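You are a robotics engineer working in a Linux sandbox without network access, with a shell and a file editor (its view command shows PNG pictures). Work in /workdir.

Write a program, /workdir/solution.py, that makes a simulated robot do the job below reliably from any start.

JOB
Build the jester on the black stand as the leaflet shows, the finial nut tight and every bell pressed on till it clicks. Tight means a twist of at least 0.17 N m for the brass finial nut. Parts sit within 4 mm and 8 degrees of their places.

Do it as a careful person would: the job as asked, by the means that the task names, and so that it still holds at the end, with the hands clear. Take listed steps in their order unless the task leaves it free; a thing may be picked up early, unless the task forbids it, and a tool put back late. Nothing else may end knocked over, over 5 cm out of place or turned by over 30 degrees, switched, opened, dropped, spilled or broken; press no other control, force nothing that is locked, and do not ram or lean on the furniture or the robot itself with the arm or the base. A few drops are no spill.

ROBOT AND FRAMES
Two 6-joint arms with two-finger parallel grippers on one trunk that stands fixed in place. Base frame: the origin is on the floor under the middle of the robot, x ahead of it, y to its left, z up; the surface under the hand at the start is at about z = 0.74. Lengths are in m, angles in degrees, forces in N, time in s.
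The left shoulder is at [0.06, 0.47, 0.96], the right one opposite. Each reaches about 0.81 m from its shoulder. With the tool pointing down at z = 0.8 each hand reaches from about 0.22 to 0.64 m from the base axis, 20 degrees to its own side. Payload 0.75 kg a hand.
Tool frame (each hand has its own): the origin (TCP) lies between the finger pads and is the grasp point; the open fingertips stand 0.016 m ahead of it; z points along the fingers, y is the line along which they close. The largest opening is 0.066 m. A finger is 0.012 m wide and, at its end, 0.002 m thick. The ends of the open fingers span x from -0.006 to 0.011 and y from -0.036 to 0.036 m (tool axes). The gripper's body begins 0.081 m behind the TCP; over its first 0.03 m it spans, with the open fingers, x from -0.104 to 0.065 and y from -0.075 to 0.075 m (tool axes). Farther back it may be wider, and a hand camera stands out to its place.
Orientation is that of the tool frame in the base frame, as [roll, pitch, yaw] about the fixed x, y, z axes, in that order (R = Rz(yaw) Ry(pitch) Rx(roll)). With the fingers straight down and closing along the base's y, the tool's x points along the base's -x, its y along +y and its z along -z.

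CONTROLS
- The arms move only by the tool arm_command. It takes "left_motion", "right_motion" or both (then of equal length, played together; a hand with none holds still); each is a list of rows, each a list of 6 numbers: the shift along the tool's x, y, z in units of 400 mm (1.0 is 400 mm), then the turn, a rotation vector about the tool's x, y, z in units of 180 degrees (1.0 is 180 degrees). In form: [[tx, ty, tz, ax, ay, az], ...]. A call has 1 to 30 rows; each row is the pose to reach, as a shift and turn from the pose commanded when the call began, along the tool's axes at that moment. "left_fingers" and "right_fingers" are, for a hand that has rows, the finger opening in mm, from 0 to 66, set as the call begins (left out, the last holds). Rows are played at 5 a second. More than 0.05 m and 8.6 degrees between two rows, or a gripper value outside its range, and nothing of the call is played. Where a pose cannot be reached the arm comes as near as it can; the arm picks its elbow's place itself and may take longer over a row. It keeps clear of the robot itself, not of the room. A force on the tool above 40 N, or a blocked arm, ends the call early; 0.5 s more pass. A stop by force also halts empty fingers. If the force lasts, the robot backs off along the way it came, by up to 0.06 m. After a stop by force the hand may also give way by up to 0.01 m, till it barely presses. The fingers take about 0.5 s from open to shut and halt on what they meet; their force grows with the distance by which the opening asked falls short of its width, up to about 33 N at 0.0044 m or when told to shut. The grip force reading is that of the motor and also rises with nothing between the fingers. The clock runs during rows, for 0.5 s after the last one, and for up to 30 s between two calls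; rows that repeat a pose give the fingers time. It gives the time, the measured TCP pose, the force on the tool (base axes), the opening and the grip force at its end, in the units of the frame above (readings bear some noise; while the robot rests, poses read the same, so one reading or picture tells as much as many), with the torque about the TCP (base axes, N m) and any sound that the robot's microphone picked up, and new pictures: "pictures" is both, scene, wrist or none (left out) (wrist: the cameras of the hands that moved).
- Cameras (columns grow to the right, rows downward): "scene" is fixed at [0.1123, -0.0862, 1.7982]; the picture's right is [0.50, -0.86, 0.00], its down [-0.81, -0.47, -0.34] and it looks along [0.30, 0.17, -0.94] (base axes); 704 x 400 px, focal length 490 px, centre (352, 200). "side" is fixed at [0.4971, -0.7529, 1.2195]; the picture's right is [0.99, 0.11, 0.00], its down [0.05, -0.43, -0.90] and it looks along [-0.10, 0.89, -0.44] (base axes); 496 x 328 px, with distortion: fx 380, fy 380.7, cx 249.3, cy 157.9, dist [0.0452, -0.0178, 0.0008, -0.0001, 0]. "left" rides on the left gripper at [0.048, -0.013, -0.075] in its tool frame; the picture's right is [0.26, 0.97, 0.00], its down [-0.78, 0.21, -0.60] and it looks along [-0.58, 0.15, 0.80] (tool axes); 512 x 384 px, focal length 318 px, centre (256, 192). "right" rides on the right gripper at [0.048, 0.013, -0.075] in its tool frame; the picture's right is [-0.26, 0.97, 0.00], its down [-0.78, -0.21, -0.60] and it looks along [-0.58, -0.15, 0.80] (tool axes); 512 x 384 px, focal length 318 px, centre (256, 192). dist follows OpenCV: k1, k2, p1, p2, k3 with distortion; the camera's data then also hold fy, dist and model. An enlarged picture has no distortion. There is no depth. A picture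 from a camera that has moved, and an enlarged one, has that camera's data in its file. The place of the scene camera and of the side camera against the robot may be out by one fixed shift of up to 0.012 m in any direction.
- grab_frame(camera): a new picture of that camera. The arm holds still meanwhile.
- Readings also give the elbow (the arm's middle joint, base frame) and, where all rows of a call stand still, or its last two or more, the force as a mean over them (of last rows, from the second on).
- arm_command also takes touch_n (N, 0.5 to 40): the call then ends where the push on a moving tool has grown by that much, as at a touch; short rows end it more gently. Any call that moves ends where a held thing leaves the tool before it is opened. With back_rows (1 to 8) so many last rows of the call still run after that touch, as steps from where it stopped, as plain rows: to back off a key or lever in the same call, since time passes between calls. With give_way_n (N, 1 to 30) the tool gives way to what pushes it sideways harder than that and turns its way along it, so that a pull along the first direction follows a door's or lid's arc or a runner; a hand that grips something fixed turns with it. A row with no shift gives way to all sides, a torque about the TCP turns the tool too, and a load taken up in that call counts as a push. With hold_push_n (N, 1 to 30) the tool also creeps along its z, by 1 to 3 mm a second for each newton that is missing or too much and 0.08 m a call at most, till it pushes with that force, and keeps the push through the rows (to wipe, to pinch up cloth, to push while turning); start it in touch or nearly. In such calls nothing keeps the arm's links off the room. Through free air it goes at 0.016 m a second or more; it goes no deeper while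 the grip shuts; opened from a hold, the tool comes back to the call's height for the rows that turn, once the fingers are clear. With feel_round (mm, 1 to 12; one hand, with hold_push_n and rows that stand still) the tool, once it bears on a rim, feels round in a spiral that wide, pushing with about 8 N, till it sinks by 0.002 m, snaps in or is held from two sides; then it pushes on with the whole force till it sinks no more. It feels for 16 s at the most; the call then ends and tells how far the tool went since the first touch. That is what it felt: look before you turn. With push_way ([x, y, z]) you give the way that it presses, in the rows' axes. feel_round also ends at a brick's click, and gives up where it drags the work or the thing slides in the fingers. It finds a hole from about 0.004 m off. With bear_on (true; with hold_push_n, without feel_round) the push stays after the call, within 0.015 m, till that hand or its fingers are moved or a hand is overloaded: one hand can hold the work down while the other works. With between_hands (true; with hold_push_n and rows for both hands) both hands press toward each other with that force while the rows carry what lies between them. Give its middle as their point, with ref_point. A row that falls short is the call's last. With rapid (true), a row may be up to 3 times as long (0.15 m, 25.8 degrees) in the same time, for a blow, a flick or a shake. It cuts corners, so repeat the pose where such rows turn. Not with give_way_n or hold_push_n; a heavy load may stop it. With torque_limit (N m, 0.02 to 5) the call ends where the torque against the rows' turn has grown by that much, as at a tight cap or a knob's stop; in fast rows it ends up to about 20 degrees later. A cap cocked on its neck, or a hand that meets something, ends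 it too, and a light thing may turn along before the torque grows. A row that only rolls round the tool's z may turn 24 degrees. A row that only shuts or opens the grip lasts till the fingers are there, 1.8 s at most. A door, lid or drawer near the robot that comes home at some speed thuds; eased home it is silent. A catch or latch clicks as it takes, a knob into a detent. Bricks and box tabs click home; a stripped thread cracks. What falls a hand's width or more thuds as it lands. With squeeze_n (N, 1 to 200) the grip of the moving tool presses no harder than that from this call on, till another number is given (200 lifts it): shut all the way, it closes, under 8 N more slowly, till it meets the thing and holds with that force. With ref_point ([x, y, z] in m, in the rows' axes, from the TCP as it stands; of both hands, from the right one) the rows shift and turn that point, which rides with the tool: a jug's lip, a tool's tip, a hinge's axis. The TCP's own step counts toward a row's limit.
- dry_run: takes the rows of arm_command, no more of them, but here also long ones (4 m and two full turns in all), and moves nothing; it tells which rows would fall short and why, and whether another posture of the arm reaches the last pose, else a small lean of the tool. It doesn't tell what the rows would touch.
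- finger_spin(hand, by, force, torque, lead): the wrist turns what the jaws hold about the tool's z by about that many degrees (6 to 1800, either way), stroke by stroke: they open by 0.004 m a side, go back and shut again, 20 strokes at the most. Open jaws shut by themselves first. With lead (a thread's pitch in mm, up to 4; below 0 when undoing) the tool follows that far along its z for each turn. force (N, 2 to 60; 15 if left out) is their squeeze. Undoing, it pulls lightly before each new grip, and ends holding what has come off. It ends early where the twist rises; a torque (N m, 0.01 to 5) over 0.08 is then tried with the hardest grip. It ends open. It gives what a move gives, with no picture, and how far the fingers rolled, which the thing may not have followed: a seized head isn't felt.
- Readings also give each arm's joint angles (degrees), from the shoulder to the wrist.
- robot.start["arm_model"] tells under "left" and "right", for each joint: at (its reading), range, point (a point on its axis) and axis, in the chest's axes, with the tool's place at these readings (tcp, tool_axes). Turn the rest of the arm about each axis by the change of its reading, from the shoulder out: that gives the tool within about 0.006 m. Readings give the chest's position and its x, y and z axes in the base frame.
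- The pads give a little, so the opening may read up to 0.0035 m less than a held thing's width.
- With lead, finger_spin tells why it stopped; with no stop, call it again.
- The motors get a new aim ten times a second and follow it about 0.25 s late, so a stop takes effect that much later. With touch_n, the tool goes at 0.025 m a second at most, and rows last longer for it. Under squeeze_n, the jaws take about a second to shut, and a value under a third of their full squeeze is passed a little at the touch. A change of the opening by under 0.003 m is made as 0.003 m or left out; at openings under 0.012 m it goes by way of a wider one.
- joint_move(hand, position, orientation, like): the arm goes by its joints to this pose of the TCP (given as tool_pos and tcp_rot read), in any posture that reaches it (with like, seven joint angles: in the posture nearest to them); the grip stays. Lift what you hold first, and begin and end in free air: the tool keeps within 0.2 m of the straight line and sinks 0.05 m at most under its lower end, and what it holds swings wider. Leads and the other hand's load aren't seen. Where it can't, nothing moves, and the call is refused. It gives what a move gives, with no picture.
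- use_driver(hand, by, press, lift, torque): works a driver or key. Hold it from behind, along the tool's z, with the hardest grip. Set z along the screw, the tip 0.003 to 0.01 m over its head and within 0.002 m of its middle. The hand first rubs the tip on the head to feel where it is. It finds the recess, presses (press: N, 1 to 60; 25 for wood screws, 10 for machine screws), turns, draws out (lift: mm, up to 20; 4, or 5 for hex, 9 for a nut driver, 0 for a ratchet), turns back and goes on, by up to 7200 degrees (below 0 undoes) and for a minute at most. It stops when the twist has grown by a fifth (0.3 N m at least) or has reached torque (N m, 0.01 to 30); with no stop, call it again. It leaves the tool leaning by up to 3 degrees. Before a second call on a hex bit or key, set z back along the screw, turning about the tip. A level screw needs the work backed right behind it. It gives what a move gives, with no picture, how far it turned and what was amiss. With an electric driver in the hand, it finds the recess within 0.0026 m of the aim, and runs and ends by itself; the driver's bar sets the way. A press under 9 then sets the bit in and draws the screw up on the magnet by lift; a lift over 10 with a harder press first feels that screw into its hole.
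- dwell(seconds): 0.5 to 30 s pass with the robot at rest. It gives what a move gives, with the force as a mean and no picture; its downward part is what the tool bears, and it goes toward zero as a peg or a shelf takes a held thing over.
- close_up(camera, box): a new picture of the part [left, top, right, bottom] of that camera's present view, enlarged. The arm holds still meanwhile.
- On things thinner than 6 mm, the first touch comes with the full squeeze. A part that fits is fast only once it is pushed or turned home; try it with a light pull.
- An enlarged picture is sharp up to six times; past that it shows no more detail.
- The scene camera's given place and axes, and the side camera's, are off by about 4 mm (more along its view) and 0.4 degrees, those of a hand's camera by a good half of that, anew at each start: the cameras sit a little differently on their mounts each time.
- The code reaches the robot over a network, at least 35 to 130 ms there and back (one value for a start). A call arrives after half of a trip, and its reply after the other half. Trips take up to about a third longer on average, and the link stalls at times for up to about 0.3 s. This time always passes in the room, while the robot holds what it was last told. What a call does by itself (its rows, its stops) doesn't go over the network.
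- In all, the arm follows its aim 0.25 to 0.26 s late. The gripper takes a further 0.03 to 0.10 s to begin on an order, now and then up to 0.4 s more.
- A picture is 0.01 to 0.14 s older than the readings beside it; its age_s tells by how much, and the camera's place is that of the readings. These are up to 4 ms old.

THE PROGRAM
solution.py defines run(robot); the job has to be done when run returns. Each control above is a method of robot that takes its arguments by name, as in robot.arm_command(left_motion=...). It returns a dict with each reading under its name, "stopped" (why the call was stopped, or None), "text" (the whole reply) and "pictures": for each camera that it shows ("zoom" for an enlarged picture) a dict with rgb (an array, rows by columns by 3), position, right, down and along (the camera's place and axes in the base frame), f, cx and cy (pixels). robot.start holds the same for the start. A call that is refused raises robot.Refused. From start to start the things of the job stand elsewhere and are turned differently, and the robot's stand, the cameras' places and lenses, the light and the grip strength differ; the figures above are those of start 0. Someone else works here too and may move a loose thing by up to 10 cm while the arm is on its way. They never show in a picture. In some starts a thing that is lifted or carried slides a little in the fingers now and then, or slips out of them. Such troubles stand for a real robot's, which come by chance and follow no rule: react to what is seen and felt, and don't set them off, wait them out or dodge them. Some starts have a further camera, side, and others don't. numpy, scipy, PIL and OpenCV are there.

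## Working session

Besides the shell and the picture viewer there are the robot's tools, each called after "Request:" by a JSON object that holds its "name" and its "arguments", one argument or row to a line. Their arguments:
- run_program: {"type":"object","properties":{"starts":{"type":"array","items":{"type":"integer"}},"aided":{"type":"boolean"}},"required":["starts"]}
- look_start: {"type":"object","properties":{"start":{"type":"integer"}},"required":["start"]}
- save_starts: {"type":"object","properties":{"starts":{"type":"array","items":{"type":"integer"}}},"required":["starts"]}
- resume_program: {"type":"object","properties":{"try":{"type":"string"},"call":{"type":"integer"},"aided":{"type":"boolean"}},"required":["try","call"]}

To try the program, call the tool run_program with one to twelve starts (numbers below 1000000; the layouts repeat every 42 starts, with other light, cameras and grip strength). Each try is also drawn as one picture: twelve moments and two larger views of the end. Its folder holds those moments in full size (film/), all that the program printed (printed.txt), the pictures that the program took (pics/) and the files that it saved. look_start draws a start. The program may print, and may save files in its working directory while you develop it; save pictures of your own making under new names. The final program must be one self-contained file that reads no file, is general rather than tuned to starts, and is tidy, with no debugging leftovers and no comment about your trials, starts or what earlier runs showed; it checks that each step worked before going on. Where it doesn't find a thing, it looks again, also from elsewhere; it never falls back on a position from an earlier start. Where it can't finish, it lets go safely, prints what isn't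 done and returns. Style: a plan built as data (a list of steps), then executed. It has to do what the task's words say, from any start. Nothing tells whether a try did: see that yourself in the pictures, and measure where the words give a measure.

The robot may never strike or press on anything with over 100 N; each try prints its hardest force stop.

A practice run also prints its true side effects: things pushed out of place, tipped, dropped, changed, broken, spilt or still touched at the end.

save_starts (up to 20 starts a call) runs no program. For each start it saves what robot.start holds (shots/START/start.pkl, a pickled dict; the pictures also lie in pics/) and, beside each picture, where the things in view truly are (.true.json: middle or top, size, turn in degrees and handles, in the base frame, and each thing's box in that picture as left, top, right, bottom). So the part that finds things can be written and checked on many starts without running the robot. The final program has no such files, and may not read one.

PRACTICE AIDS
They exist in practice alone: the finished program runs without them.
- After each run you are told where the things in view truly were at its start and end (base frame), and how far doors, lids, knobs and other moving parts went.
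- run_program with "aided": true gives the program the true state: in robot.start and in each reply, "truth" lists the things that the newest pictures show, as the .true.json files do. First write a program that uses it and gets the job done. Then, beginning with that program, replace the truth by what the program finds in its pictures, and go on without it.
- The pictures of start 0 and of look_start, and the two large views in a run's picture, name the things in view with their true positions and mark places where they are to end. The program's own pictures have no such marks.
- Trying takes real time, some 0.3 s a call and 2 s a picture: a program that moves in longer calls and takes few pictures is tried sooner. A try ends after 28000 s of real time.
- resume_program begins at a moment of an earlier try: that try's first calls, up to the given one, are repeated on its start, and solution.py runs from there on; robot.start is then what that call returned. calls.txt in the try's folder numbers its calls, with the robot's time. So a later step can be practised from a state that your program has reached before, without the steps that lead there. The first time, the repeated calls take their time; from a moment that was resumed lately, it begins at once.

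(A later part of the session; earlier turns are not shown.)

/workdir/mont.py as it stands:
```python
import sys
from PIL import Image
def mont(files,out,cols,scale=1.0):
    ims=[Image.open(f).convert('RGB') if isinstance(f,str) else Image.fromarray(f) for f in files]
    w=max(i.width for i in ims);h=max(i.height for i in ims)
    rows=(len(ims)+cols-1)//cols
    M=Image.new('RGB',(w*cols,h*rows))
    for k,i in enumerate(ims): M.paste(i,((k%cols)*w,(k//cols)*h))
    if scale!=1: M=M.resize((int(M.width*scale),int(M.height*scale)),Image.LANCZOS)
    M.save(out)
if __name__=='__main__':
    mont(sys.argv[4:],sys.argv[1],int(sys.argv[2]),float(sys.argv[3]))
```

Request:
{"name": "run_program", "arguments": {
  "starts": [0,1,2,3,4,5,6,7,8,9,10,11],
  "aided": true
}}

```text
start 0: the program ran to its end; ended at 1623 s after 898 calls; force stops 0; side effects: js silver0 is still touched; picture: runs/036_start0/film.png
truly, at the start (base frame, m): black jester stand middle [0.47, 0.14, 0.827], turned -45.0 degrees; purple ruff middle [0.542, 0.363, 0.757], turned -160.0 degrees; yellow frill middle [0.427, 0.505, 0.755], turned -90.0 degrees; masked jester head middle [0.375, 0.409, 0.777], turned 92.0 degrees; harlequin crown middle [0.38, 0.275, 0.76], turned -70.0 degrees; red horn middle [0.549, -0.268, 0.748], turned 179.0 degrees; green horn middle [0.539, -0.138, 0.796], turned 0.0 degrees; red horn middle [0.601, -0.224, 0.756], turned 68.0 degrees; green horn middle [0.627, -0.192, 0.754], turned -122.0 degrees; brass finial nut middle [0.328, 0.519, 0.762], turned 119.0 degrees; silver bell middle [0.34, 0.16, 0.76], turned -56.0 degrees; gold bell middle [0.34, -0.013, 0.759], turned 38.0 degrees; silver bell middle [0.303, 0.113, 0.76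], turned 35.0 degrees; gold bell middle [0.404, -0.241, 0.759], turned 13.0 degrees; silver bell middle [0.303, -0.203, 0.76], turned 14.0 degrees; gold bell middle [0.305, 0.212, 0.759], turned -162.0 degrees
truly, at the end (base frame, m): black jester stand middle [0.469, 0.144, 0.827], turned -46.0 degrees; purple ruff middle [0.469, 0.144, 0.795], turned -138.0 degrees; yellow frill middle [0.427, 0.505, 0.755], turned -90.0 degrees; masked jester head middle [0.375, 0.409, 0.777], turned 92.0 degrees; harlequin crown middle [0.38, 0.275, 0.76], turned -70.0 degrees; red horn middle [0.549, -0.268, 0.748], turned 179.0 degrees; green horn middle [0.539, -0.137, 0.796], turned 0.0 degrees; red horn middle [0.601, -0.224, 0.756], turned 68.0 degrees; green horn middle [0.627, -0.192, 0.753], turned -123.0 degrees; brass finial nut middle [0.328, 0.519, 0.762], turned 119.0 degrees; silver bell middle [0.383, 0.051, 0.789], turned -73.0 degrees; gold bell middle [0.34, -0.013, 0.759], turned 38.0 degrees; silver bell middle [0.472, 0.201, 0.802], turned 1.0 degrees; gold bell middle [0.404, -0.241, 0.759], turned 13.0 degrees; silver bell middle [0.526, 0.141, 0.802], turned -5.0 degrees; gold bell middle [0.305, 0.212, 0.759], turned -162.0 degrees

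start 1: the program ran to its end; ended at 1755 s after 1034 calls; force stops 0; side effects: none; picture: runs/036_start1/film.png
truly, at the start (base frame, m): black jester stand middle [0.499, -0.028, 0.827], turned -167.0 degrees; purple ruff middle [0.548, 0.216, 0.757], turned 84.0 degrees; yellow frill middle [0.437, 0.401, 0.754], turned 81.0 degrees; masked jester head middle [0.323, 0.238, 0.777], turned 26.0 degrees; harlequin crown middle [0.38, 0.125, 0.76], turned -70.0 degrees; red horn middle [0.502, -0.1, 0.766], turned 149.0 degrees; green horn middle [0.631, -0.18, 0.761], turned 168.0 degrees; red horn middle [0.632, -0.136, 0.754], turned 102.0 degrees; green horn middle [0.663, -0.386, 0.747], turned 32.0 degrees; brass finial nut middle [0.312, 0.16, 0.762], turned -29.0 degrees; silver bell middle [0.335, 0.025, 0.76], turned 13.0 degrees; gold bell middle [0.399, -0.138, 0.759], turned -133.0 degrees; silver bell middle [0.326, -0.335, 0.76], turned -171.0 degrees; gold bell middle [0.321, -0.226, 0.759], turned 180.0 degrees; silver bell middle [0.446, -0.235, 0.76], turned -3.0 degrees; gold bell middle [0.468, -0.435, 0.748], turned -83.0 degrees
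truly, at the end (base frame, m): black jester stand middle [0.525, -0.026, 0.827], turned -161.0 degrees; purple ruff middle [0.525, -0.026, 0.795], turned 109.0 degrees; yellow frill middle [0.437, 0.401, 0.754], turned 82.0 degrees; masked jester head middle [0.324, 0.238, 0.777], turned 26.0 degrees; harlequin crown middle [0.381, 0.125, 0.76], turned -70.0 degrees; red horn middle [0.506, -0.098, 0.756], turned 118.0 degrees; green horn middle [0.632, -0.18, 0.761], turned 167.0 degrees; red horn middle [0.633, -0.136, 0.754], turned 103.0 degrees; green horn middle [0.663, -0.386, 0.747], turned 32.0 degrees; brass finial nut middle [0.313, 0.16, 0.762], turned -29.0 degrees; silver bell middle [0.305, -0.01, 0.759], turned -136.0 degrees; gold bell middle [0.4, -0.138, 0.759], turned -133.0 degrees; silver bell middle [0.55, 0.025, 0.802], turned -134.0 degrees; gold bell middle [0.322, -0.226, 0.759], turned 180.0 degrees; silver bell middle [0.344, -0.055, 0.758], turned 128.0 degrees; gold bell middle [0.468, -0.435, 0.748], turned -83.0 degrees

start 2: the program ran to its end; ended at 3098 s after 1599 calls; force stops 0; side effects: none; picture: runs/036_start2/film.png
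truly, at the start (base frame, m): black jester stand middle [0.52, 0.079, 0.827], turned -45.0 degrees; purple ruff middle [0.555, 0.302, 0.757], turned 171.0 degrees; yellow frill middle [0.484, 0.481, 0.755], turned -55.0 degrees; masked jester head middle [0.422, 0.353, 0.777], turned -178.0 degrees; harlequin crown middle [0.431, 0.215, 0.76], turned -70.0 degrees; red horn middle [0.668, -0.056, 0.754], turned 141.0 degrees; green horn middle [0.694, -0.179, 0.751], turned 82.0 degrees; red horn middle [0.66, -0.105, 0.756], turned 42.0 degrees; green horn middle [0.565, -0.415, 0.747], turned -121.0 degrees; brass finial nut middle [0.337, 0.491, 0.757], turned 28.0 degrees; silver bell middle [0.361, 0.051, 0.76], turned 48.0 degrees; gold bell middle [0.462, -0.298, 0.759], turned 2.0 degrees; silver bell middle [0.405, -0.1, 0.76], turned 52.0 degrees; gold bell middle [0.404, -0.282, 0.759], turned 112.0 degrees; silver bell middle [0.47, -0.054, 0.76], turned 141.0 degrees; gold bell middle [0.365, -0.254, 0.759], turned -80.0 degrees
truly, at the end (base frame, m): black jester stand middle [0.515, 0.08, 0.827], turned -46.0 degrees; purple ruff middle [0.515, 0.08, 0.795], turned -136.0 degrees; yellow frill middle [0.515, 0.08, 0.809], turned -137.0 degrees; masked jester head middle [0.515, 0.08, 0.844], turned -139.0 degrees; harlequin crown middle [0.515, 0.08, 0.883], turned -48.0 degrees; red horn middle [0.68, -0.06, 0.748], turned 163.0 degrees; green horn middle [0.693, -0.18, 0.751], turned 85.0 degrees; red horn middle [0.678, -0.104, 0.748], turned 39.0 degrees; green horn middle [0.542, 0.049, 0.917], turned -48.0 degrees; brass finial nut middle [0.515, 0.08, 0.907], turned 167.0 degrees; silver bell middle [0.514, 0.023, 0.802], turned 19.0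 degrees; gold bell middle [0.462, -0.298, 0.759], turned 2.0 degrees; silver bell middle [0.572, 0.079, 0.802], turned 39.0 degrees; gold bell middle [0.404, -0.282, 0.759], turned 112.0 degrees; silver bell middle [0.458, 0.08, 0.802], turned 136.0 degrees; gold bell middle [0.365, -0.254, 0.759], turned -80.0 degrees

start 3: the program ran to its end; ended at 3185 s after 1685 calls; force stops 0; side effects: none; picture: runs/036_start3/film.png
truly, at the start (base frame, m): black jester stand middle [0.419, 0.081, 0.827], turned -22.0 degrees; purple ruff middle [0.537, 0.295, 0.757], turned -126.0 degrees; yellow frill middle [0.35, 0.488, 0.755], turned -148.0 degrees; masked jester head middle [0.328, 0.31, 0.777], turned -19.0 degrees; harlequin crown middle [0.322, 0.225, 0.76], turned 176.0 degrees; red horn middle [0.513, -0.301, 0.752], turned -119.0 degrees; green horn middle [0.59, -0.295, 0.752], turned -52.0 degrees; red horn middle [0.586, -0.026, 0.756], turned -145.0 degrees; green horn middle [0.589, -0.097, 0.756], turned 23.0 degrees; brass finial nut middle [0.426, 0.295, 0.762], turned 96.0 degrees; silver bell middle [0.378, -0.035, 0.76], turned -79.0 degrees; gold bell middle [0.438, -0.259, 0.759], turned 37.0 degrees; silver bell middle [0.424, -0.034, 0.76], turned -8.0 degrees; gold bell middle [0.34, -0.336, 0.748], turned 0.0 degrees; silver bell middle [0.324, -0.088, 0.76], turned 106.0 degrees; gold bell middle [0.297, 0.039, 0.759], turned -172.0 degrees
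truly, at the end (base frame, m): black jester stand middle [0.416, 0.083, 0.827], turned -25.0 degrees; purple ruff middle [0.416, 0.083, 0.795], turned -115.0 degrees; yellow frill middle [0.416, 0.083, 0.809], turned -115.0 degrees; masked jester head middle [0.416, 0.083, 0.844], turned -25.0 degrees; harlequin crown middle [0.416, 0.083, 0.883], turned 155.0 degrees; red horn middle [0.453, 0.065, 0.917], turned -25.0 degrees; green horn middle [0.398, 0.046, 0.916], turned -115.0 degrees; red horn middle [0.379, 0.099, 0.917], turned 157.0 degrees; green horn middle [0.433, 0.119, 0.917], turned 65.0 degrees; brass finial nut middle [0.416, 0.083, 0.907], turned 66.0 degrees; silver bell middle [0.362, 0.063, 0.802], turned -26.0 degrees; gold bell middle [0.443, 0.14, 0.963], turned 128.0 degrees; silver bell middle [0.396, 0.136, 0.802], turned 77.0 degrees; gold bell middle [0.473, 0.056, 0.963], turned -115.0 degrees; silver bell middle [0.469, 0.102, 0.802], turned 96.0 degrees; gold bell middle [0.359, 0.108, 0.963], turned -180.0 degrees

start 4: the program ran to its end; ended at 2526 s after 1329 calls; force stops 0; side effects: js holder tipped; js horn1 is still touched; picture: runs/036_start4/film.png
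truly, at the start (base frame, m): black jester stand middle [0.41, -0.09, 0.827], turned 170.0 degrees; purple ruff middle [0.562, 0.233, 0.757], turned -180.0 degrees; yellow frill middle [0.427, 0.271, 0.755], turned -80.0 degrees; masked jester head middle [0.32, 0.192, 0.777], turned 75.0 degrees; harlequin crown middle [0.336, 0.073, 0.76], turned -150.0 degrees; red horn middle [0.585, -0.313, 0.756], turned 154.0 degrees; green horn middle [0.522, -0.343, 0.796], turned 0.0 degrees; red horn middle [0.568, -0.037, 0.756], turned 143.0 degrees; green horn middle [0.58, -0.364, 0.756], turned -12.0 degrees; brass finial nut middle [0.481, 0.127, 0.762], turned -133.0 degrees; silver bell middle [0.324, -0.458, 0.76], turned -81.0 degrees; gold bell middle [0.438, -0.458, 0.759], turned -74.0 degrees; silver bell middle [0.422, -0.286, 0.76], turned -145.0 degrees; gold bell middle [0.283, -0.26, 0.759], turned 27.0 degrees; silver bell middle [0.299, -0.117, 0.76], turned -126.0 degrees; gold bell middle [0.356, -0.345, 0.759], turned -6.0 degrees
truly, at the end (base frame, m): black jester stand middle [0.407, -0.09, 0.827], turned 166.0 degrees; purple ruff middle [0.407, -0.089, 0.795], turned 166.0 degrees; yellow frill middle [0.407, -0.09, 0.809], turned -16.0 degrees; masked jester head middle [0.407, -0.09, 0.844], turned -105.0 degrees; harlequin crown middle [0.407, -0.09, 0.883], turned 166.0 degrees; red horn middle [0.417, -0.05, 0.917], turned 76.0 degrees; green horn middle [0.454, -0.104, 0.95], turned -38.0 degrees; red horn middle [0.568, -0.037, 0.756], turned 143.0 degrees; green horn middle [0.58, -0.364, 0.756], turned -12.0 degrees; brass finial nut middle [0.407, -0.09, 0.907], turned 160.0 degrees; silver bell middle [0.378, -0.041, 0.802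], turned -106.0 degrees; gold bell middle [0.438, -0.458, 0.759], turned -74.0 degrees; silver bell middle [0.358, -0.119, 0.802], turned -159.0 degrees; gold bell middle [0.283, -0.26, 0.759], turned 27.0 degrees; silver bell middle [0.437, -0.138, 0.802], turned 32.0 degrees; gold bell middle [0.356, -0.345, 0.759], turned -6.0 degrees

start 5: the program ran to its end; ended at 2110 s after 1189 calls; force stops 0; side effects: js silver0 is still touched; picture: runs/036_start5/film.png
truly, at the start (base frame, m): black jester stand middle [0.449, 0.115, 0.827], turned 138.0 degrees; purple ruff middle [0.51, 0.401, 0.757], turned -177.0 degrees; yellow frill middle [0.479, 0.547, 0.753], turned 69.0 degrees; masked jester head middle [0.342, 0.324, 0.777], turned 138.0 degrees; harlequin crown middle [0.297, 0.128, 0.76], turned 163.0 degrees; red horn middle [0.575, 0.046, 0.756], turned 64.0 degrees; green horn middle [0.646, -0.252, 0.747], turned 29.0 degrees; red horn middle [0.592, -0.106, 0.761], turned -102.0 degrees; green horn middle [0.579, -0.153, 0.756], turned -30.0 degrees; brass finial nut middle [0.292, 0.447, 0.762], turned -26.0 degrees; silver bell middle [0.394, -0.242, 0.76], turned 31.0 degrees; gold bell middle [0.291, -0.253, 0.759], turned -25.0 degrees; silver bell middle [0.359, -0.332, 0.75], turned -118.0 degrees; gold bell middle [0.489, -0.272, 0.751], turned 44.0 degrees; silver bell middle [0.349, -0.116, 0.76], turned 78.0 degrees; gold bell middle [0.302, -0.083, 0.759], turned 72.0 degrees
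truly, at the end (base frame, m): black jester stand middle [0.447, 0.114, 0.827], turned 137.0 degrees; purple ruff middle [0.446, 0.114, 0.795], turned 47.0 degrees; yellow frill middle [0.479, 0.548, 0.753], turned 69.0 degrees; masked jester head middle [0.342, 0.324, 0.777], turned 138.0 degrees; harlequin crown middle [0.297, 0.128, 0.76], turned 163.0 degrees; red horn middle [0.574, 0.046, 0.756], turned 64.0 degrees; green horn middle [0.646, -0.252, 0.747], turned 29.0 degrees; red horn middle [0.592, -0.105, 0.761], turned -103.0 degrees; green horn middle [0.578, -0.153, 0.756], turned -30.0 degrees; brass finial nut middle [0.292, 0.447, 0.762], turned -26.0 degrees; silver bell middle [0.332, 0.049, 0.788], turned -62.0 degrees; gold bell middle [0.291, -0.253, 0.759], turned -25.0 degrees; silver bell middle [0.377, -0.016, 0.76], turned 84.0 degrees; gold bell middle [0.489, -0.273, 0.75], turned 44.0 degrees; silver bell middle [0.448, 0.057, 0.802], turned 157.0 degrees; gold bell middle [0.302, -0.083, 0.759], turned 72.0 degrees

start 6: the program ran to its end; ended at 1170 s after 632 calls; force stops 0; side effects: js silver2 is still touched; picture: runs/036_start6/film.png
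truly, at the start (base frame, m): black jester stand middle [0.38, 0.08, 0.827], turned 90.0 degrees; purple ruff middle [0.507, 0.289, 0.757], turned 73.0 degrees; yellow frill middle [0.42, 0.436, 0.755], turned -79.0 degrees; masked jester head middle [0.29, 0.356, 0.777], turned -2.0 degrees; harlequin crown middle [0.365, 0.235, 0.76], turned -69.0 degrees; red horn middle [0.585, 0.113, 0.756], turned 145.0 degrees; green horn middle [0.604, -0.244, 0.756], turned -28.0 degrees; red horn middle [0.597, -0.117, 0.756], turned -64.0 degrees; green horn middle [0.547, 0.054, 0.756], turned 8.0 degrees; brass finial nut middle [0.294, 0.18, 0.762], turned 112.0 degrees; silver bell middle [0.476, 0.039, 0.76], turned -90.0 degrees; gold bell middle [0.372, -0.123, 0.759], turned -107.0 degrees; silver bell middle [0.407, -0.035, 0.76], turned -52.0 degrees; gold bell middle [0.362, -0.086, 0.759], turned 140.0 degrees; silver bell middle [0.295, -0.234, 0.76], turned -59.0 degrees; gold bell middle [0.369, -0.325, 0.75], turned 33.0 degrees
truly, at the end (base frame, m): black jester stand middle [0.38, 0.08, 0.827], turned 90.0 degrees; purple ruff middle [0.38, 0.08, 0.795], turned 0.0 degrees; yellow frill middle [0.42, 0.436, 0.755], turned -79.0 degrees; masked jester head middle [0.29, 0.356, 0.777], turned -2.0 degrees; harlequin crown middle [0.365, 0.235, 0.76], turned -69.0 degrees; red horn middle [0.585, 0.113, 0.756], turned 145.0 degrees; green horn middle [0.604, -0.244, 0.756], turned -28.0 degrees; red horn middle [0.597, -0.117, 0.756], turned -64.0 degrees; green horn middle [0.547, 0.054, 0.756], turned 8.0 degrees; brass finial nut middle [0.294, 0.18, 0.762], turned 112.0 degrees; silver bell middle [0.421, 0.04, 0.802], turned -131.0 degrees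; gold bell middle [0.372, -0.123, 0.759], turned -107.0 degrees; silver bell middle [0.418, -0.08, 0.76], turned -51.0 degrees; gold bell middle [0.362, -0.086, 0.759], turned 140.0 degrees; silver bell middle [0.42, 0.119, 0.811], turned -89.0 degrees; gold bell middle [0.369, -0.325, 0.75], turned 33.0 degrees

start 7: the program ran to its end; ended at 1682 s after 942 calls; force stops 0; side effects: js silver3 is still touched; picture: runs/036_start7/film.png
truly, at the start (base frame, m): black jester stand middle [0.456, 0.098, 0.827], turned -46.0 degrees; purple ruff middle [0.506, 0.313, 0.757], turned -46.0 degrees; yellow frill middle [0.426, 0.488, 0.755], turned -81.0 degrees; masked jester head middle [0.359, 0.325, 0.777], turned -46.0 degrees; harlequin crown middle [0.368, 0.234, 0.76], turned -71.0 degrees; red horn middle [0.522, -0.068, 0.796], turned -1.0 degrees; green horn middle [0.576, -0.039, 0.756], turned -52.0 degrees; red horn middle [0.592, 0.028, 0.753], turned 68.0 degrees; green horn middle [0.573, -0.163, 0.756], turned -48.0 degrees; brass finial nut middle [0.332, 0.491, 0.762], turned 100.0 degrees; silver bell middle [0.496, -0.357, 0.749], turned 91.0 degrees; gold bell middle [0.416, -0.217, 0.759], turned -69.0 degrees; silver bell middle [0.308, -0.072, 0.76], turned 3.0 degrees; gold bell middle [0.337, -0.023, 0.759], turned -89.0 degrees; silver bell middle [0.298, -0.153, 0.76], turned 83.0 degrees; gold bell middle [0.313, 0.063, 0.759], turned 103.0 degrees
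truly, at the end (base frame, m): black jester stand middle [0.483, 0.093, 0.827], turned -34.0 degrees; purple ruff middle [0.484, 0.093, 0.795], turned -124.0 degrees; yellow frill middle [0.426, 0.488, 0.755], turned -81.0 degrees; masked jester head middle [0.358, 0.324, 0.777], turned -46.0 degrees; harlequin crown middle [0.368, 0.234, 0.76], turned -71.0 degrees; red horn middle [0.522, -0.069, 0.796], turned -1.0 degrees; green horn middle [0.576, -0.039, 0.756], turned -52.0 degrees; red horn middle [0.592, 0.029, 0.752], turned 67.0 degrees; green horn middle [0.573, -0.163, 0.756], turned -47.0 degrees; brass finial nut middle [0.331, 0.491, 0.762], turned 100.0 degrees; silver bell middle [0.495, 0.037, 0.802], turned 42.0 degrees; gold bell middle [0.415, -0.218, 0.759], turned -69.0 degrees; silver bell middle [0.472, 0.149, 0.802], turned -46.0 degrees; gold bell middle [0.337, -0.023, 0.759], turned -89.0 degrees; silver bell middle [0.539, 0.104, 0.802], turned 83.0 degrees; gold bell middle [0.313, 0.063, 0.759], turned 103.0 degrees

start 8: the program ran to its end; ended at 1309 s after 729 calls; force stops 0; side effects: js silver0 is still touched; picture: runs/036_start8/film.png
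truly, at the start (base frame, m): black jester stand middle [0.458, -0.024, 0.827], turned -71.0 degrees; purple ruff middle [0.58, 0.301, 0.757], turned 91.0 degrees; yellow frill middle [0.441, 0.396, 0.755], turned -170.0 degrees; masked jester head middle [0.339, 0.279, 0.777], turned 137.0 degrees; harlequin crown middle [0.38, 0.151, 0.76], turned -73.0 degrees; red horn middle [0.574, -0.15, 0.756], turned 166.0 degrees; green horn middle [0.515, -0.357, 0.771], turned 121.0 degrees; red horn middle [0.58, -0.258, 0.756], turned 171.0 degrees; green horn middle [0.61, -0.068, 0.753], turned 137.0 degrees; brass finial nut middle [0.312, 0.365, 0.762], turned -147.0 degrees; silver bell middle [0.329, 0.08, 0.76], turned -78.0 degrees; gold bell middle [0.424, -0.185, 0.759], turned -175.0 degrees; silver bell middle [0.378, -0.38, 0.76], turned 30.0 degrees; gold bell middle [0.282, -0.202, 0.759], turned -30.0 degrees; silver bell middle [0.406, -0.31, 0.76], turned 69.0 degrees; gold bell middle [0.386, -0.152, 0.759], turned 109.0 degrees
truly, at the end (base frame, m): black jester stand middle [0.456, -0.024, 0.827], turned -70.0 degrees; purple ruff middle [0.456, -0.024, 0.797], turned 110.0 degrees; yellow frill middle [0.441, 0.396, 0.755], turned -170.0 degrees; masked jester head middle [0.339, 0.279, 0.777], turned 137.0 degrees; harlequin crown middle [0.38, 0.152, 0.76], turned -73.0 degrees; red horn middle [0.574, -0.15, 0.756], turned 166.0 degrees; green horn middle [0.515, -0.357, 0.771], turned 121.0 degrees; red horn middle [0.579, -0.258, 0.756], turned 171.0 degrees; green horn middle [0.61, -0.068, 0.753], turned 136.0 degrees; brass finial nut middle [0.312, 0.365, 0.762], turned -147.0 degrees; silver bell middle [0.307, -0.136, 0.783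], turned -173.0 degrees; gold bell middle [0.424, -0.185, 0.759], turned -175.0 degrees; silver bell middle [0.33, -0.013, 0.76], turned 21.0 degrees; gold bell middle [0.282, -0.202, 0.759], turned -30.0 degrees; silver bell middle [0.392, 0.074, 0.76], turned -11.0 degrees; gold bell middle [0.386, -0.152, 0.759], turned 109.0 degrees

start 9: the program ran to its end; ended at 3769 s after 2049 calls; force stops 0; side effects: none; picture: runs/036_start9/film.png
truly, at the start (base frame, m): black jester stand middle [0.487, 0.063, 0.827], turned 172.0 degrees; purple ruff middle [0.513, 0.222, 0.757], turned 4.0 degrees; yellow frill middle [0.467, 0.474, 0.755], turned -111.0 degrees; masked jester head middle [0.329, 0.31, 0.777], turned 67.0 degrees; harlequin crown middle [0.313, 0.164, 0.76], turned 162.0 degrees; red horn middle [0.585, -0.167, 0.756], turned -60.0 degrees; green horn middle [0.581, -0.095, 0.756], turned -48.0 degrees; red horn middle [0.497, -0.373, 0.747], turned -151.0 degrees; green horn middle [0.582, -0.276, 0.756], turned 130.0 degrees; brass finial nut middle [0.365, 0.47, 0.762], turned -90.0 degrees; silver bell middle [0.294, -0.139, 0.76], turned -47.0 degrees; gold bell middle [0.298, -0.256, 0.759], turned 33.0 degrees; silver bell middle [0.285, -0.056, 0.76], turned 9.0 degrees; gold bell middle [0.354, -0.217, 0.759], turned 54.0 degrees; silver bell middle [0.422, -0.149, 0.76], turned -127.0 degrees; gold bell middle [0.324, -0.322, 0.759], turned -57.0 degrees
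truly, at the end (base frame, m): black jester stand middle [0.48, 0.067, 0.827], turned 169.0 degrees; purple ruff middle [0.48, 0.067, 0.795], turned -100.0 degrees; yellow frill middle [0.48, 0.067, 0.809], turned 78.0 degrees; masked jester head middle [0.48, 0.067, 0.844], turned -13.0 degrees; harlequin crown middle [0.48, 0.067, 0.883], turned 167.0 degrees; red horn middle [0.44, 0.076, 0.917], turned 167.0 degrees; green horn middle [0.489, 0.106, 0.917], turned 77.0 degrees; red horn middle [0.519, 0.057, 0.917], turned -13.0 degrees; green horn middle [0.47, 0.027, 0.917], turned -103.0 degrees; brass finial nut middle [0.48, 0.067, 0.907], turned -62.0 degrees; silver bell middle [0.512, 0.02, 0.802], turned -130.0 degrees; gold bell middle [0.465, 0.005, 0.963], turned -58.0 degrees; silver bell middle [0.433, 0.034, 0.802], turned 125.0 degrees; gold bell middle [0.494, 0.128, 0.963], turned 88.0 degrees; silver bell middle [0.526, 0.099, 0.802], turned -137.0 degrees; gold bell middle [0.541, 0.052, 0.963], turned -146.0 degrees

start 10: the program ran to its end; ended at 3372 s after 1800 calls; force stops 0; side effects: none; picture: runs/036_start10/film.png
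truly, at the start (base frame, m): black jester stand middle [0.417, 0.116, 0.827], turned -86.0 degrees; purple ruff middle [0.578, 0.433, 0.757], turned 95.0 degrees; yellow frill middle [0.441, 0.466, 0.755], turned -81.0 degrees; masked jester head middle [0.32, 0.403, 0.777], turned 89.0 degrees; harlequin crown middle [0.439, 0.345, 0.76], turned -174.0 degrees; red horn middle [0.563, 0.008, 0.756], turned -156.0 degrees; green horn middle [0.637, -0.154, 0.748], turned 64.0 degrees; red horn middle [0.599, -0.111, 0.756], turned -22.0 degrees; green horn middle [0.573, -0.302, 0.748], turned 28.0 degrees; brass finial nut middle [0.32, 0.302, 0.762], turned 81.0 degrees; silver bell middle [0.298, 0.079, 0.76], turned 163.0 degrees; gold bell middle [0.35, -0.008, 0.759], turned 24.0 degrees; silver bell middle [0.32, -0.081, 0.76], turned 90.0 degrees; gold bell middle [0.298, -0.26, 0.759], turned -147.0 degrees; silver bell middle [0.421, -0.084, 0.76], turned -14.0 degrees; gold bell middle [0.31, -0.201, 0.759], turned 56.0 degrees
truly, at the end (base frame, m): black jester stand middle [0.416, 0.117, 0.827], turned -87.0 degrees; purple ruff middle [0.416, 0.117, 0.795], turned 93.0 degrees; yellow frill middle [0.415, 0.117, 0.809], turned -178.0 degrees; masked jester head middle [0.416, 0.117, 0.844], turned 1.0 degrees; harlequin crown middle [0.416, 0.117, 0.883], turned -180.0 degrees; red horn middle [0.375, 0.117, 0.916], turned -180.0 degrees; green horn middle [0.416, 0.158, 0.916], turned 90.0 degrees; red horn middle [0.456, 0.117, 0.917], turned 0.0 degrees; green horn middle [0.416, 0.076, 0.916], turned -90.0 degrees; brass finial nut middle [0.416, 0.117, 0.907], turned 64.0 degrees; silver bell middle [0.373, 0.155, 0.802], turned -178.0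 degrees; gold bell middle [0.352, 0.117, 0.963], turned 35.0 degrees; silver bell middle [0.458, 0.079, 0.802], turned 46.0 degrees; gold bell middle [0.416, 0.054, 0.963], turned 152.0 degrees; silver bell middle [0.378, 0.074, 0.802], turned 9.0 degrees; gold bell middle [0.479, 0.117, 0.963], turned 98.0 degrees

start 11: the program ran to its end; ended at 3879 s after 2016 calls; force stops 0; side effects: none; picture: runs/036_start11/film.png
truly, at the start (base frame, m): black jester stand middle [0.465, 0.087, 0.827], turned -47.0 degrees; purple ruff middle [0.529, 0.266, 0.757], turned -101.0 degrees; yellow frill middle [0.398, 0.469, 0.755], turned 9.0 degrees; masked jester head middle [0.318, 0.335, 0.777], turned 39.0 degrees; harlequin crown middle [0.379, 0.224, 0.76], turned -72.0 degrees; red horn middle [0.63, -0.099, 0.754], turned -85.0 degrees; green horn middle [0.631, -0.142, 0.748], turned 84.0 degrees; red horn middle [0.528, -0.137, 0.796], turned -2.0 degrees; green horn middle [0.605, -0.289, 0.751], turned 25.0 degrees; brass finial nut middle [0.304, 0.422, 0.762], turned 19.0 degrees; silver bell middle [0.295, 0.137, 0.76], turned 36.0 degrees; gold bell middle [0.301, -0.264, 0.759], turned 40.0 degrees; silver bell middle [0.299, -0.097, 0.76], turned 99.0 degrees; gold bell middle [0.311, -0.21, 0.759], turned -127.0 degrees; silver bell middle [0.301, -0.147, 0.76], turned -162.0 degrees; gold bell middle [0.329, -0.028, 0.759], turned 143.0 degrees
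truly, at the end (base frame, m): black jester stand middle [0.453, 0.093, 0.827], turned -58.0 degrees; purple ruff middle [0.453, 0.094, 0.795], turned -148.0 degrees; yellow frill middle [0.453, 0.094, 0.809], turned -149.0 degrees; masked jester head middle [0.453, 0.094, 0.844], turned 30.0 degrees; harlequin crown middle [0.453, 0.093, 0.883], turned -60.0 degrees; red horn middle [0.489, 0.114, 0.917], turned 30.0 degrees; green horn middle [0.432, 0.129, 0.917], turned 120.0 degrees; red horn middle [0.418, 0.073, 0.917], turned -150.0 degrees; green horn middle [0.474, 0.058, 0.917], turned -60.0 degrees; brass finial nut middle [0.453, 0.093, 0.907], turned -118.0 degrees; silver bell middle [0.398, 0.107, 0.802], turned -72.0 degrees; gold bell middle [0.485, 0.039, 0.963], turned 145.0 degrees; silver bell middle [0.466, 0.149, 0.802], turned 121.0 degrees; gold bell middle [0.508, 0.125, 0.963], turned -77.0 degrees; silver bell middle [0.44, 0.038, 0.802], turned -99.0 degrees; gold bell middle [0.421, 0.148, 0.963], turned 168.0 degrees
```

```bash
cd /workdir; cat sum.sh lg.sh; for n in 0 1 2 3 4 5 6 7 8 9 10 11; do echo "== $n"; grep -h "Setback" runs/036_start$n/log.txt | cut -c1-110; done
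```

```text
for d in "$@"; do echo "== $d"; grep "Setb\|END\|Trace\|Error\|Not done\|tight with\|thud\|crack\|left the" $d/log.txt | cut -c1-130; done
awk -v a=$2 -v b=$3 '$1>=a && $1<=b' /workdir/runs/$1/${4:-log}.txt | cut -c1-${5:-135}
== 0
 220 Setback: the silver bell cannot be seated as it is held
 338 Setback: the silver bell cannot be seated as it is held
 385 Setback: the silver bell cannot be seated as it is held
 408 Setback: the silver bell is not where it was
 517 Setback: the silver bell cannot be seated as it is held
 810 Setback: the silver bell cannot be seated as it is held
 856 Setback: the silver bell cannot be seated as it is held
 898 Setback: the silver bell cannot be seated as it is held
== 1
 319 Setback: the silver bell cannot be seated as it is held
 451 Setback: the silver bell cannot be seated as it is held
 496 Setback: the silver bell cannot be seated as it is held
 642 Setback: the silver bell cannot be seated as it is held
 712 Setback: the silver bell cannot be seated as it is held
 926 Setback: the silver bell does not click
1018 Setback: the silver bell cannot be seated as it is held
== 2
 308 Setback: the silver bell cannot be seated as it is held
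 394 Setback: the ruff has moved
 511 Setback: the left arm does not reach there
 557 Setback: the silver bell cannot be seated as it is held
 600 Setback: the silver bell cannot be seated as it is held
1562 Setback: the right arm was stopped: stopped in row 4 (right hand): the held thing left the tool; the comm
1565 Setback: the red horn is not where it was
1599 Setback: neither hand can get hold of the red horn
== 3
 420 Setback: the silver bell cannot be seated as it is held
 468 Setback: the silver bell cannot be seated as it is held
1326 Setback: the red horn cannot be passed on as it is held
== 4
 325 Setback: the silver bell cannot be seated as it is held
 367 Setback: the silver bell cannot be seated as it is held
 412 Setback: the silver bell cannot be seated as it is held
 463 Setback: the silver bell cannot be seated as it is held
 507 Setback: the silver bell cannot be seated as it is held
 557 Setback: the silver bell cannot be seated as it is held
 658 Setback: the silver bell is not where it was
1329 Setback: the green horn is not made out in the fingers
== 5
 243 Setback: the silver bell does not come to lie handily
 400 Setback: the silver bell cannot be seated as it is held
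 649 Setback: the silver bell cannot be seated as it is held
 783 Setback: the silver bell does not come to lie handily
 820 Setback: the silver bell cannot be seated as it is held
1093 Setback: the ruff has moved
1144 Setback: the silver bell cannot be seated as it is held
1189 Setback: the silver bell cannot be seated as it is held
== 6
 189 Setback: it found no way there; nothing moved
 231 Setback: the silver bell is not where it was
 278 Setback: the silver bell cannot be seated as it is held
 317 Setback: the silver bell is not where it was
 423 Setback: the silver bell is not where it was
 449 Setback: the silver bell is not where it was
 501 Setback: the silver bell cannot be seated as it is held
 632 Setback: the ruff has moved
== 7
 231 Setback: the silver bell cannot be seated as it is held
 390 Setback: the ruff has moved
 449 Setback: the left arm does not reach there
 537 Setback: the left arm does not reach there
 654 Setback: the ruff has moved
 778 Setback: the silver bell cannot be seated as it is held
 828 Setback: the left arm does not reach there
 942 Setback: the ruff has moved
== 8
  91 Setback: the left arm was stopped: stopped in row 10 (left hand): the held thing left the tool; the comma
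  94 Setback: the ruff is not where it was
 257 Setback: the silver bell cannot be seated as it is held
 407 Setback: the silver bell cannot be seated as it is held
 458 Setback: the silver bell cannot be seated as it is held
 635 Setback: the silver bell cannot be seated as it is held
 678 Setback: the silver bell is not where it was
 729 Setback: the silver bell cannot be seated as it is held
== 9
 246 Setback: the ruff has moved
 389 Setback: the silver bell cannot be seated as it is held
 506 Setback: the silver bell cannot be seated as it is held
 736 Setback: the silver bell cannot be seated as it is held
 791 Setback: the silver bell cannot be seated as it is held
== 10
 159 Setback: the silver bell cannot be seated as it is held
 237 Setback: the silver bell cannot be seated as it is held
 470 Setback: the silver bell cannot be seated as it is held
 515 Setback: the silver bell cannot be seated as it is held
 558 Setback: the silver bell cannot be seated as it is held
1510 Setback: the gold bell is not where it was
== 11
 302 Setback: the silver bell cannot be seated as it is held
 430 Setback: the silver bell cannot be seated as it is held
 473 Setback: the silver bell cannot be seated as it is held
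1211 Setback: the right arm has no free way
1413 Setback: the red horn is not where it was
1536 Setback: the red horn is not in its place
1548 Setback: the red horn is not where it was
```

```bash
cd /workdir && sh lg.sh 036_start10 110 240; sh lg.sh 036_start4 290 370; cat xs.sh
```

```text
 116    sink [-0.0 0.2 97.0] -> [0.3 -0.4 0.5] True F [0.5 -0.5 3.7] lean 30
 117     press 6 [0.4 -0.5 0.3] F [1.8 -0.9 12.4]
 118     press 12 [0.5 -0.5 0.3] F [5.9 -3.7 17.1]
 130    follow_host stand 0.44 [0.3 0.2 0.0 0.0 0.0 -0.0] #9
 130    is_seated ruff 0.38 [-0.0 -0.3 1.0 -0.1 -0.1 -0.4] #10
 131 CHECKPOINT 131 ruff
 131 Done: put the ruff on the post
 131 FIT silver bell t 256 real 266
 139    inspect silver bell 0.47 [299.5 84.7 761.3] moved 1.4 tilt 0 #11
 147    follow_host ruff 0.25 [0.1 -0.2 -0.3 -0.0 0.0 0.0] #12
 147    sight ruff 0.35 [0.2 -0.1 -0.5 -0.0 0.0 0.1] #13
 147   take left silver bell cost 0.1 w 19/29 lean 0 tilt 0 [0.0 -0.0 9.5]
 152    close_on silver bell 0.47 [-0.1 0.1 -0.0 0.1 0.0 0.1] #14
 156    shut w 17.1 [0.6 0.0 -1.0]
 159    grip1 0.31 [0.4 -0.7 -4.0 -0.5 -150.8 -8.7] w 17.1 #15
 159 Setback: the silver bell cannot be seated as it is held
 159 CHECKPOINT 159 setback
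 159   free_hands
 164    grip1 0.30 [-0.4 0.0 0.4 -0.0 -1.8 -0.1] w 17.1 #16
 164   set_down
 171 FIT silver bell t 327 real 321
 182    inspect silver bell 0.49 [398.6 -144.9 760.9] moved 3.2 tilt 0 #17
 190    follow_host ruff 0.39 [0.1 0.1 0.0 0.1 0.1 0.0] #18
 190    sight ruff 0.69 [0.1 0.1 0.0 0.1 0.1 -0.0] #19
 190   take right silver bell cost 1.1 w 19/29 lean 30 tilt 0 [0.4 0.1 11.5]
 195    close_on silver bell 0.47 [-0.2 0.3 0.0 -0.4 -0.3 -0.0] #20
 200    shut w 17.1 [-0.4 0.0 -0.9]
 203    grip1 0.47 [0.4 0.0 -0.4 0.4 -2.4 -0.2] w 17.1 #21
 215    grip1 0.37 [0.1 -0.0 -0.1 -0.3 3.9 0.2] w 17.1 #22
 217    align silver bell 0.35 [0.1 -0.2 0.5 0.0 0.0 0.0] #23
 217    grip2 0.38 [-0.0 -0.0 -0.0 -0.3 -0.3 0.3] w 17.1 #23
 217    align silver bell 0.36 [0.0 0.0 -0.1 0.0 -0.0 0.0] #24
 217    take_bearings ruff 0.52 [-0.3 0.2 0.1 -0.0 -0.0 0.0] #24
 217    bearings [-0.5 -1.7 15.1] slip 4 witness True
 223    sink [0.0 0.1 6.2] -> [-1.0 -0.4 0.3] True F [-7.9 -11.0 4.1] lean 31
 224    grip1 0.40 [-0.4 0.0 0.0 0.3 -2.7 -0.1] w 17.1 #25
 226    align silver bell 0.34 [0.1 -0.2 0.6 -0.0 -0.0 0.0] #26
 226    grip2 0.41 [-0.0 0.0 -0.2 -0.5 -0.6 0.4] w 17.1 #26
 226    align silver bell 0.38 [0.1 0.1 -0.1 0.0 0.0 0.0] #27
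 226    take_bearings ruff 0.38 [-0.2 0.1 -1.3 -0.0 -0.0 -0.3] #27
 226    bearings [0.0 0.5 1.5] slip 1 witness True
 227     push [-0.7 0.6 -7.0] [0.1 -0.2 -0.8] F [0.2 -2.6 9.6]
 228     push [-1.0 0.9 -10.0] [-0.6 -0.2 -1.4] F [-3.1 -8.4 12.0]
 229    grip1 0.34 [0.1 0.0 0.0 0.4 -3.1 -0.2] w 17.1 #28
 230     push [-1.3 1.1 -13.0] [-0.1 -0.2 -0.7] F [6.8 5.6 14.7]
 231    grip1 0.32 [2.4 1.7 -3.9 4.4 -148.7 2.4] w 17.1 #29
 235    grip1 0.34 [0.3 0.1 -0.5 -0.4 -1.7 0.4] w 17.1 #30
 237    align silver bell 0.16 [-0.8 -0.5 -0.0 0.0 0.0 -0.0] #31
 237    take_bearings ruff 0.46 [0.2 1.0 0.7 0.0 -0.0 -1.4] #31
 237    bearings [1.7 2.7 20.8] slip 111 witness True
 237 Setback: the silver bell cannot be seated as it is held
 237 CHECKPOINT 237 setback
 237   free_hands
 291 CHECKPOINT 291 silver bell
 291 FIT silver bell t 554 real 524
 302    inspect silver bell 0.51 [426.5 -277.8 761.0] moved 2.6 tilt 0 #40
 310    follow_host ruff 0.40 [-0.4 0.4 4.4 -0.8 -4.9 0.4] #41
 310    sight ruff 0.49 [-0.2 0.3 4.5 -0.8 -4.9 0.3] #42
 310   take right silver bell cost 0.0 w 19/29 lean 7 tilt 0 [0.3 0.0 10.1]
 315    close_on silver bell 0.51 [0.3 0.2 0.0 0.1 -0.1 -0.0] #43
 322    shut w 17.5 [-0.2 0.0 0.5]
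 325    grip1 0.33 [1.2 0.9 -1.7 2.4 -161.2 7.4] w 17.5 #44
 325 Setback: the silver bell cannot be seated as it is held
 325 CHECKPOINT 325 setback
 325   free_hands
 330    grip1 0.35 [-0.1 0.1 0.2 0.2 -0.1 -0.0] w 17.5 #45
 330   set_down
 338 FIT silver bell t 620 real 589
 347    inspect silver bell 0.48 [304.3 -107.4 761.0] moved 1.3 tilt 0 #46
 355    follow_host ruff 0.42 [0.0 0.0 -0.2 -0.0 -0.1 0.0] #47
 355    sight ruff 0.48 [0.2 -0.1 -0.1 -0.0 -0.1 -0.0] #48
 355   take right silver bell cost 0.0 w 19/29 lean 7 tilt 0 [0.3 0.0 10.1]
 360    close_on silver bell 0.47 [0.0 0.1 -0.0 0.1 0.0 0.0] #49
 364    shut w 17.5 [0.9 -0.0 0.8]
 367    grip1 0.39 [4.7 0.9 -6.2 1.6 -162.6 4.6] w 17.5 #50
 367 Setback: the silver bell cannot be seated as it is held
 367 CHECKPOINT 367 setback
 367   free_hands
r=$1; c=$2; s=$3; shift 3; fs=""; for k in "$@"; do fs="$fs $(ls /workdir/runs/$r/x$(printf %03d $k)_*)"; done; python3 /workdir/mont.py /workdir/v/a.png $c $s $fs
```

```bash
cd /workdir && python3 mont.py v/a.png 3 1 runs/036_start10/x015_* runs/036_start10/x021_* runs/036_start10/x028_* runs/036_start10/x029_* runs/036_start4/x044_* runs/036_start4/x050_*; cat src/e_fit.py; cat exp/dev0.py
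```

```text
# ---------------------------------------------------------------- fitting shapes to pictures

def nearest_faces(picture, bodies, uv):
    """Depth and paint of the nearest face of the (shape, pose) bodies at each pixel place."""
    depths, paints = np.full(len(uv), np.inf), np.full(len(uv), -1)
    for shape, pose in bodies if len(uv) else ():
        local = inverse(picture.pose) @ pose
        middle = carry(local, shape.middle)
        rays = picture.local_rays(uv)
        near = np.nonzero(norm(np.cross(unit(rays), middle), axis=1) < shape.radius)[0]
        if not len(near):
            continue
        quads, normals = carry(local, shape.quads), swing(local, shape.normals)
        heights = dot(quads.mean(1), normals)
        faces = np.nonzero((heights < 0) & (quads[..., 2].min(1) > MM))[0]
        corners = quads[faces, :, :2] / quads[faces, :, 2:]
        (left, top), (right, bottom), (u, v) = corners.min(1).T, corners.max(1).T, rays[near, :2].T[..., None]
        ray, face = np.nonzero((u > left) & (u < right) & (v > top) & (v < bottom))
        ray, spokes, face = near[ray], corners[face] - rays[near[ray], None, :2], faces[face]
        ahead = np.roll(spokes, -1, 1)
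        inside = (spokes[..., 0] * ahead[..., 1] < spokes[..., 1] * ahead[..., 0]).all(1)
        ray, face = ray[inside], face[inside]
        depth = heights[face] / np.minimum(dot(rays[ray], normals[face]), -1e-9)
        depth = np.clip(depth, quads[face, :, 2].min(1), quads[face, :, 2].max(1))
        np.minimum.at(depths, ray, depth)
        first = depth == depths[ray]
        paints[ray[first]] = shape.paints[face[first]]
    return depths, paints


class Edges:
    """Where a picture shows edges near those that a shape at a pose would have."""

    def __init__(self, picture, shape, pose, others, reach):
        eye = carry(inverse(pose), origin(picture.pose))
        facing = (dot(shape.normals, eye - shape.quads.mean(1)) > 0)[shape.sides]
        keep = np.nonzero(facing.any(1) & (shape.marked | ~facing.all(1)))[0]
        points = carry(pose, shape.points[keep])
        depth = (points - origin(picture.pose)) @ picture.pose[:3, 2]
        uv = picture.project(points)
        run = picture.project(points + swing(pose, shape.runs[keep])) - uv
        across = unit(run[:, ::-1] * [-1, 1])
        outward = (facing[keep, :1].astype(int) - facing[keep, 1:]) * across * 0.1 * MM * picture.focal / depth[:, None]
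        seen = picture.shows(uv, 3) & (depth > 0.02)
        bodies = [(shape, pose)] + others + picture.hands
        seen[seen] = nearest_faces(picture, bodies, (uv + outward)[seen])[0] > depth[seen] - 0.7 * MM
        keep, points, depth, self.uv, self.across = keep[seen], points[seen], depth[seen], uv[seen], across[seen]
        self.index = keep
        self.pixel = norm(eye - shape.middle) / picture.focal
        self.lengths = norm(run[seen], axis=1) * self.pixel

        stride = max(1., reach / self.pixel / 16, 0.12 * MM / self.pixel)
        self.step = stride * self.pixel
        half = int(reach / self.step) + 4
        lines = self.uv[:, None] + self.across[:, None] * np.arange(-half, half + 1)[:, None] * stride
        colours = sample(picture.blurred(stride), lines + np.multiply.outer([-0.4, 0, 0.4], run[seen, None])).mean(0)
        change = norm(colours[:, 2:] - colours[:, :-2], axis=-1)
        before, here, after = change[:, :-2], change[:, 1:-1], change[:, 2:]
        peaks = (here > before) & (here >= after) & picture.shows(lines[:, 2:-2], 2 * stride)
        self.places = (np.arange(2 - half, half - 1) + peaks * (after - before)
                       / np.maximum(4 * here - 2 * before - 2 * after, 1e-6)) * self.step
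        logs = np.log(colours + 12)
        contrast = ((logs[:, 3:-1] - logs[:, 1:-3]) ** 2).sum(-1)
        floor = 0.07 ** 2 + 20 * (np.percentile(contrast, 30) if contrast.size else 0)
        self.strengths = peaks * contrast ** 2 / (contrast ** 2 + min(floor, 0.2 ** 2) ** 2)
        paints = np.where(facing[keep], shape.paints[shape.sides[keep]], ANY)
        likeness = likenesses(colours)
        rows = np.arange(len(keep))
        for side, part in enumerate((slice(0, -4), slice(4, None))):
            own, other = paints[:, side], paints[:, 1 - side]
            self.strengths *= 0.1 + 0.9 * likeness[np.where(own == WHITE, SILVER, own), rows, part]
            self.strengths *= 1 - 0.6 * likeness[other, rows, part] * ((own != other) & (other != ANY))[:, None]

        lateral = np.c_[self.across, -dot(self.across, picture.local_rays(self.uv)[:, :2])]
        pushes = swing(picture.pose, lateral) * (self.pixel * picture.focal / depth)[:, None]
        self.slopes = np.hstack([pushes, np.cross(points - origin(pose), pushes)])

    def support(self, moves, blur):
        """The length of edge that is borne out after each of many sets of moves across the edges."""
        if not len(self.uv):
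            return np.zeros(len(moves))
        width = max(0.7, blur / self.step)
        field = np.minimum(gaussian_filter1d(self.strengths, width, mode='constant') * 2.5 * width, 1)
        field = np.pad(field, ((0, 0), (1, 1)))
        columns = np.clip(np.round(moves / self.step).astype(int) + field.shape[1] // 2, 0, field.shape[1] - 1)
        return field[np.arange(len(field)), columns] @ self.lengths

    def pulls(self, moves, blur):
        """How well each edge is borne out after these moves, and how much farther it should go."""
        misses = self.places - moves[:, None]
        shares = self.strengths * np.exp(-0.5 * misses ** 2 / (blur ** 2 + (0.6 * self.step) ** 2))
        total = shares.sum(1)
        return np.minimum(total, 1), (shares * misses).sum(1) / (total + 1e-9)


@dataclass
class Fit:
    pose: np.ndarray
    covariance: np.ndarray
    share: float
    length: float


def fit(shape, pose, freedom, pictures, others=(), rounds=3):
    """The pose that best suits the pictures' edges; freedom's rows are the likely steps away from the given one."""
    size = len(freedom)
    state, slips = np.zeros(size), np.zeros((len(pictures), 2))
    span = np.sqrt(((freedom[:, None, :3] + np.cross(freedom[:, None, 3:], swing(pose, shape.skin[::20]))) ** 2)
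                   .sum(0).max(1).mean())
    reach = np.clip(2.5 * span, 1.5 * MM, 14 * MM)
    for stage in range(rounds):
        views = [Edges(picture, shape, pose, list(others), reach) for picture in pictures]
        slopes = []
        for k, (view, picture) in enumerate(zip(views, pictures)):
            slopes.append(np.zeros((len(view.uv), size + slips.size)))
            slopes[k][:, :size] = view.slopes @ freedom.T
            slopes[k][:, size + 2 * k:size + 2 * k + 2] = view.across * picture.slack
        step = np.r_[np.zeros(size), slips.ravel()]
        if stage == 0 and span > MM:
            draws = np.random.default_rng(0).normal(size=(min(800, 10 * 3 ** size), size))
            for scale in (1.1, 0.45, 0.2):
                trials = step[:size] + np.r_[[0 * state], draws] * scale
                marks = sum(v.support(trials @ s[:, :size].T, span * scale / 4) for v, s in zip(views, slopes))
                step[:size] = trials[np.argmax((marks + 1e-9) * np.exp(-0.01 * (trials ** 2).sum(1)))]
        for blur in np.geomspace(reach / 5, max(reach / 14, 0.2 * MM), 6):
            normal, pull = np.eye(len(step)), -step - np.r_[state, 0 * slips.ravel()]
            length = 0.
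            for view, slope in zip(views, slopes):
                borne, misses = view.pulls(slope @ step, blur)
                length += borne @ view.lengths
                weights = borne * view.lengths / (2 * MM) / (blur ** 2 + (0.6 * view.step) ** 2)
                normal, pull = normal + slope.T @ (slope * weights[:, None]), pull + slope.T @ (weights * misses)
            step += np.linalg.solve(normal, pull)
        pose, state, slips = nudged(pose, step[:size] @ freedom), state + step[:size], step[size:]
        reach = max(reach / 3, 1.2 * MM)
    covariance = freedom.T @ np.linalg.inv(normal)[:size, :size] @ freedom
    return Fit(pose, covariance, length / (sum(view.lengths.sum() for view in views) + 5 * MM), length)


def free(metres, degrees, pose=np.eye(4), about=(0, 0, 0)):
    """Likely steps: along and about a frame's axes, the turns centred this far from the fitted origin."""
    ways = pose[:3, :3].T
    steps = np.block([[ways, np.zeros((3, 3))], [np.cross(about, ways), ways]])
    sizes = np.r_[np.broadcast_to(metres, 3), np.broadcast_to(degrees, 3) * DEG]
    return (steps * sizes[:, None])[sizes > 0]
import re,pickle,builtins,time,os,traceback
from PIL import Image
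np.set_printoptions(linewidth=200,suppress=True,precision=2)
_lf=open('log.txt','w')
def print(*a): builtins.print(*a,file=_lf,flush=True)
def fmt(T): return np.r_[origin(T)/MM,Rotation.from_matrix(T[:3,:3]).as_euler('xyz',degrees=True)]
U6=np.array([MM]*3+[DEG]*3)
class Spy:
    def __init__(s,r): s.r=r; s.n=0; s.truth=[]; s.start=r.start; s.Refused=r.Refused
    def __getattr__(s,k):
        def f(**a):
            s.n+=1; o=getattr(s.r,k)(**a); s.truth=o.get('truth') or s.truth
            for l in o['text'].split('\n'):
                if re.search('heard|sound|click|thud|crack|stopped|left the|slip',l,re.I): print('   >>',s.n,l[:200])
            return o
        return f
_k=[0]
def show(name,pics,bodies,others=()):
    ims=[]
    for pic in pics:
        im=np.clip(pic.rgb,0,255).astype(np.uint8).copy()
        for i,(sh,po) in enumerate(bodies):
            e=Edges(pic,sh,po,list(others)+[b for j,b in enumerate(bodies) if j!=i],1.2*MM)
            b,m=e.pulls(np.zeros(len(e.uv)),0.25*MM)
            for (u,v),w in zip(e.uv,b): cv2.circle(im,(int(u*16),int(v*16)),14,(0,255,0) if w>.3 else (255,0,255),-1,cv2.LINE_AA,4)
        cv2.putText(im,f'{_k[0]} {name}',(4,18),0,.6,(255,255,0),2); ims.append(cv2.resize(im,(512,384)))
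    Image.fromarray(np.hstack(ims)).save(f'x{_k[0]:03d}_{name.split()[0]}.jpg',quality=90); _k[0]+=1
class _P(pickle.Pickler):
    def persistent_id(s,o):
        if isinstance(o,Spy): return 'robot'
        if isinstance(o,(Kind,Shape,type)):
            for k,v in globals().items():
                if v is o: return k
def save(obj,robot,name):
    with open(f'ck_{robot.n:04d}{"s"*(name=="setback")}.pkl','wb') as f: _P(f).dump((obj,robot.start,robot.n))
    print('CHECKPOINT',robot.n,name)
def restore(robot):
    import glob
    t=robot.start['t']
    for f in sorted(glob.glob('/workdir/runs/*/ck_*.pkl'),key=os.path.getmtime,reverse=True):
        if RESUME in f:
            class U(pickle.Unpickler):
                def persistent_load(s,k): return robot if k=='robot' else globals()[k]
            obj,robot.start,robot.n=U(open(f,'rb')).load(); return obj
```

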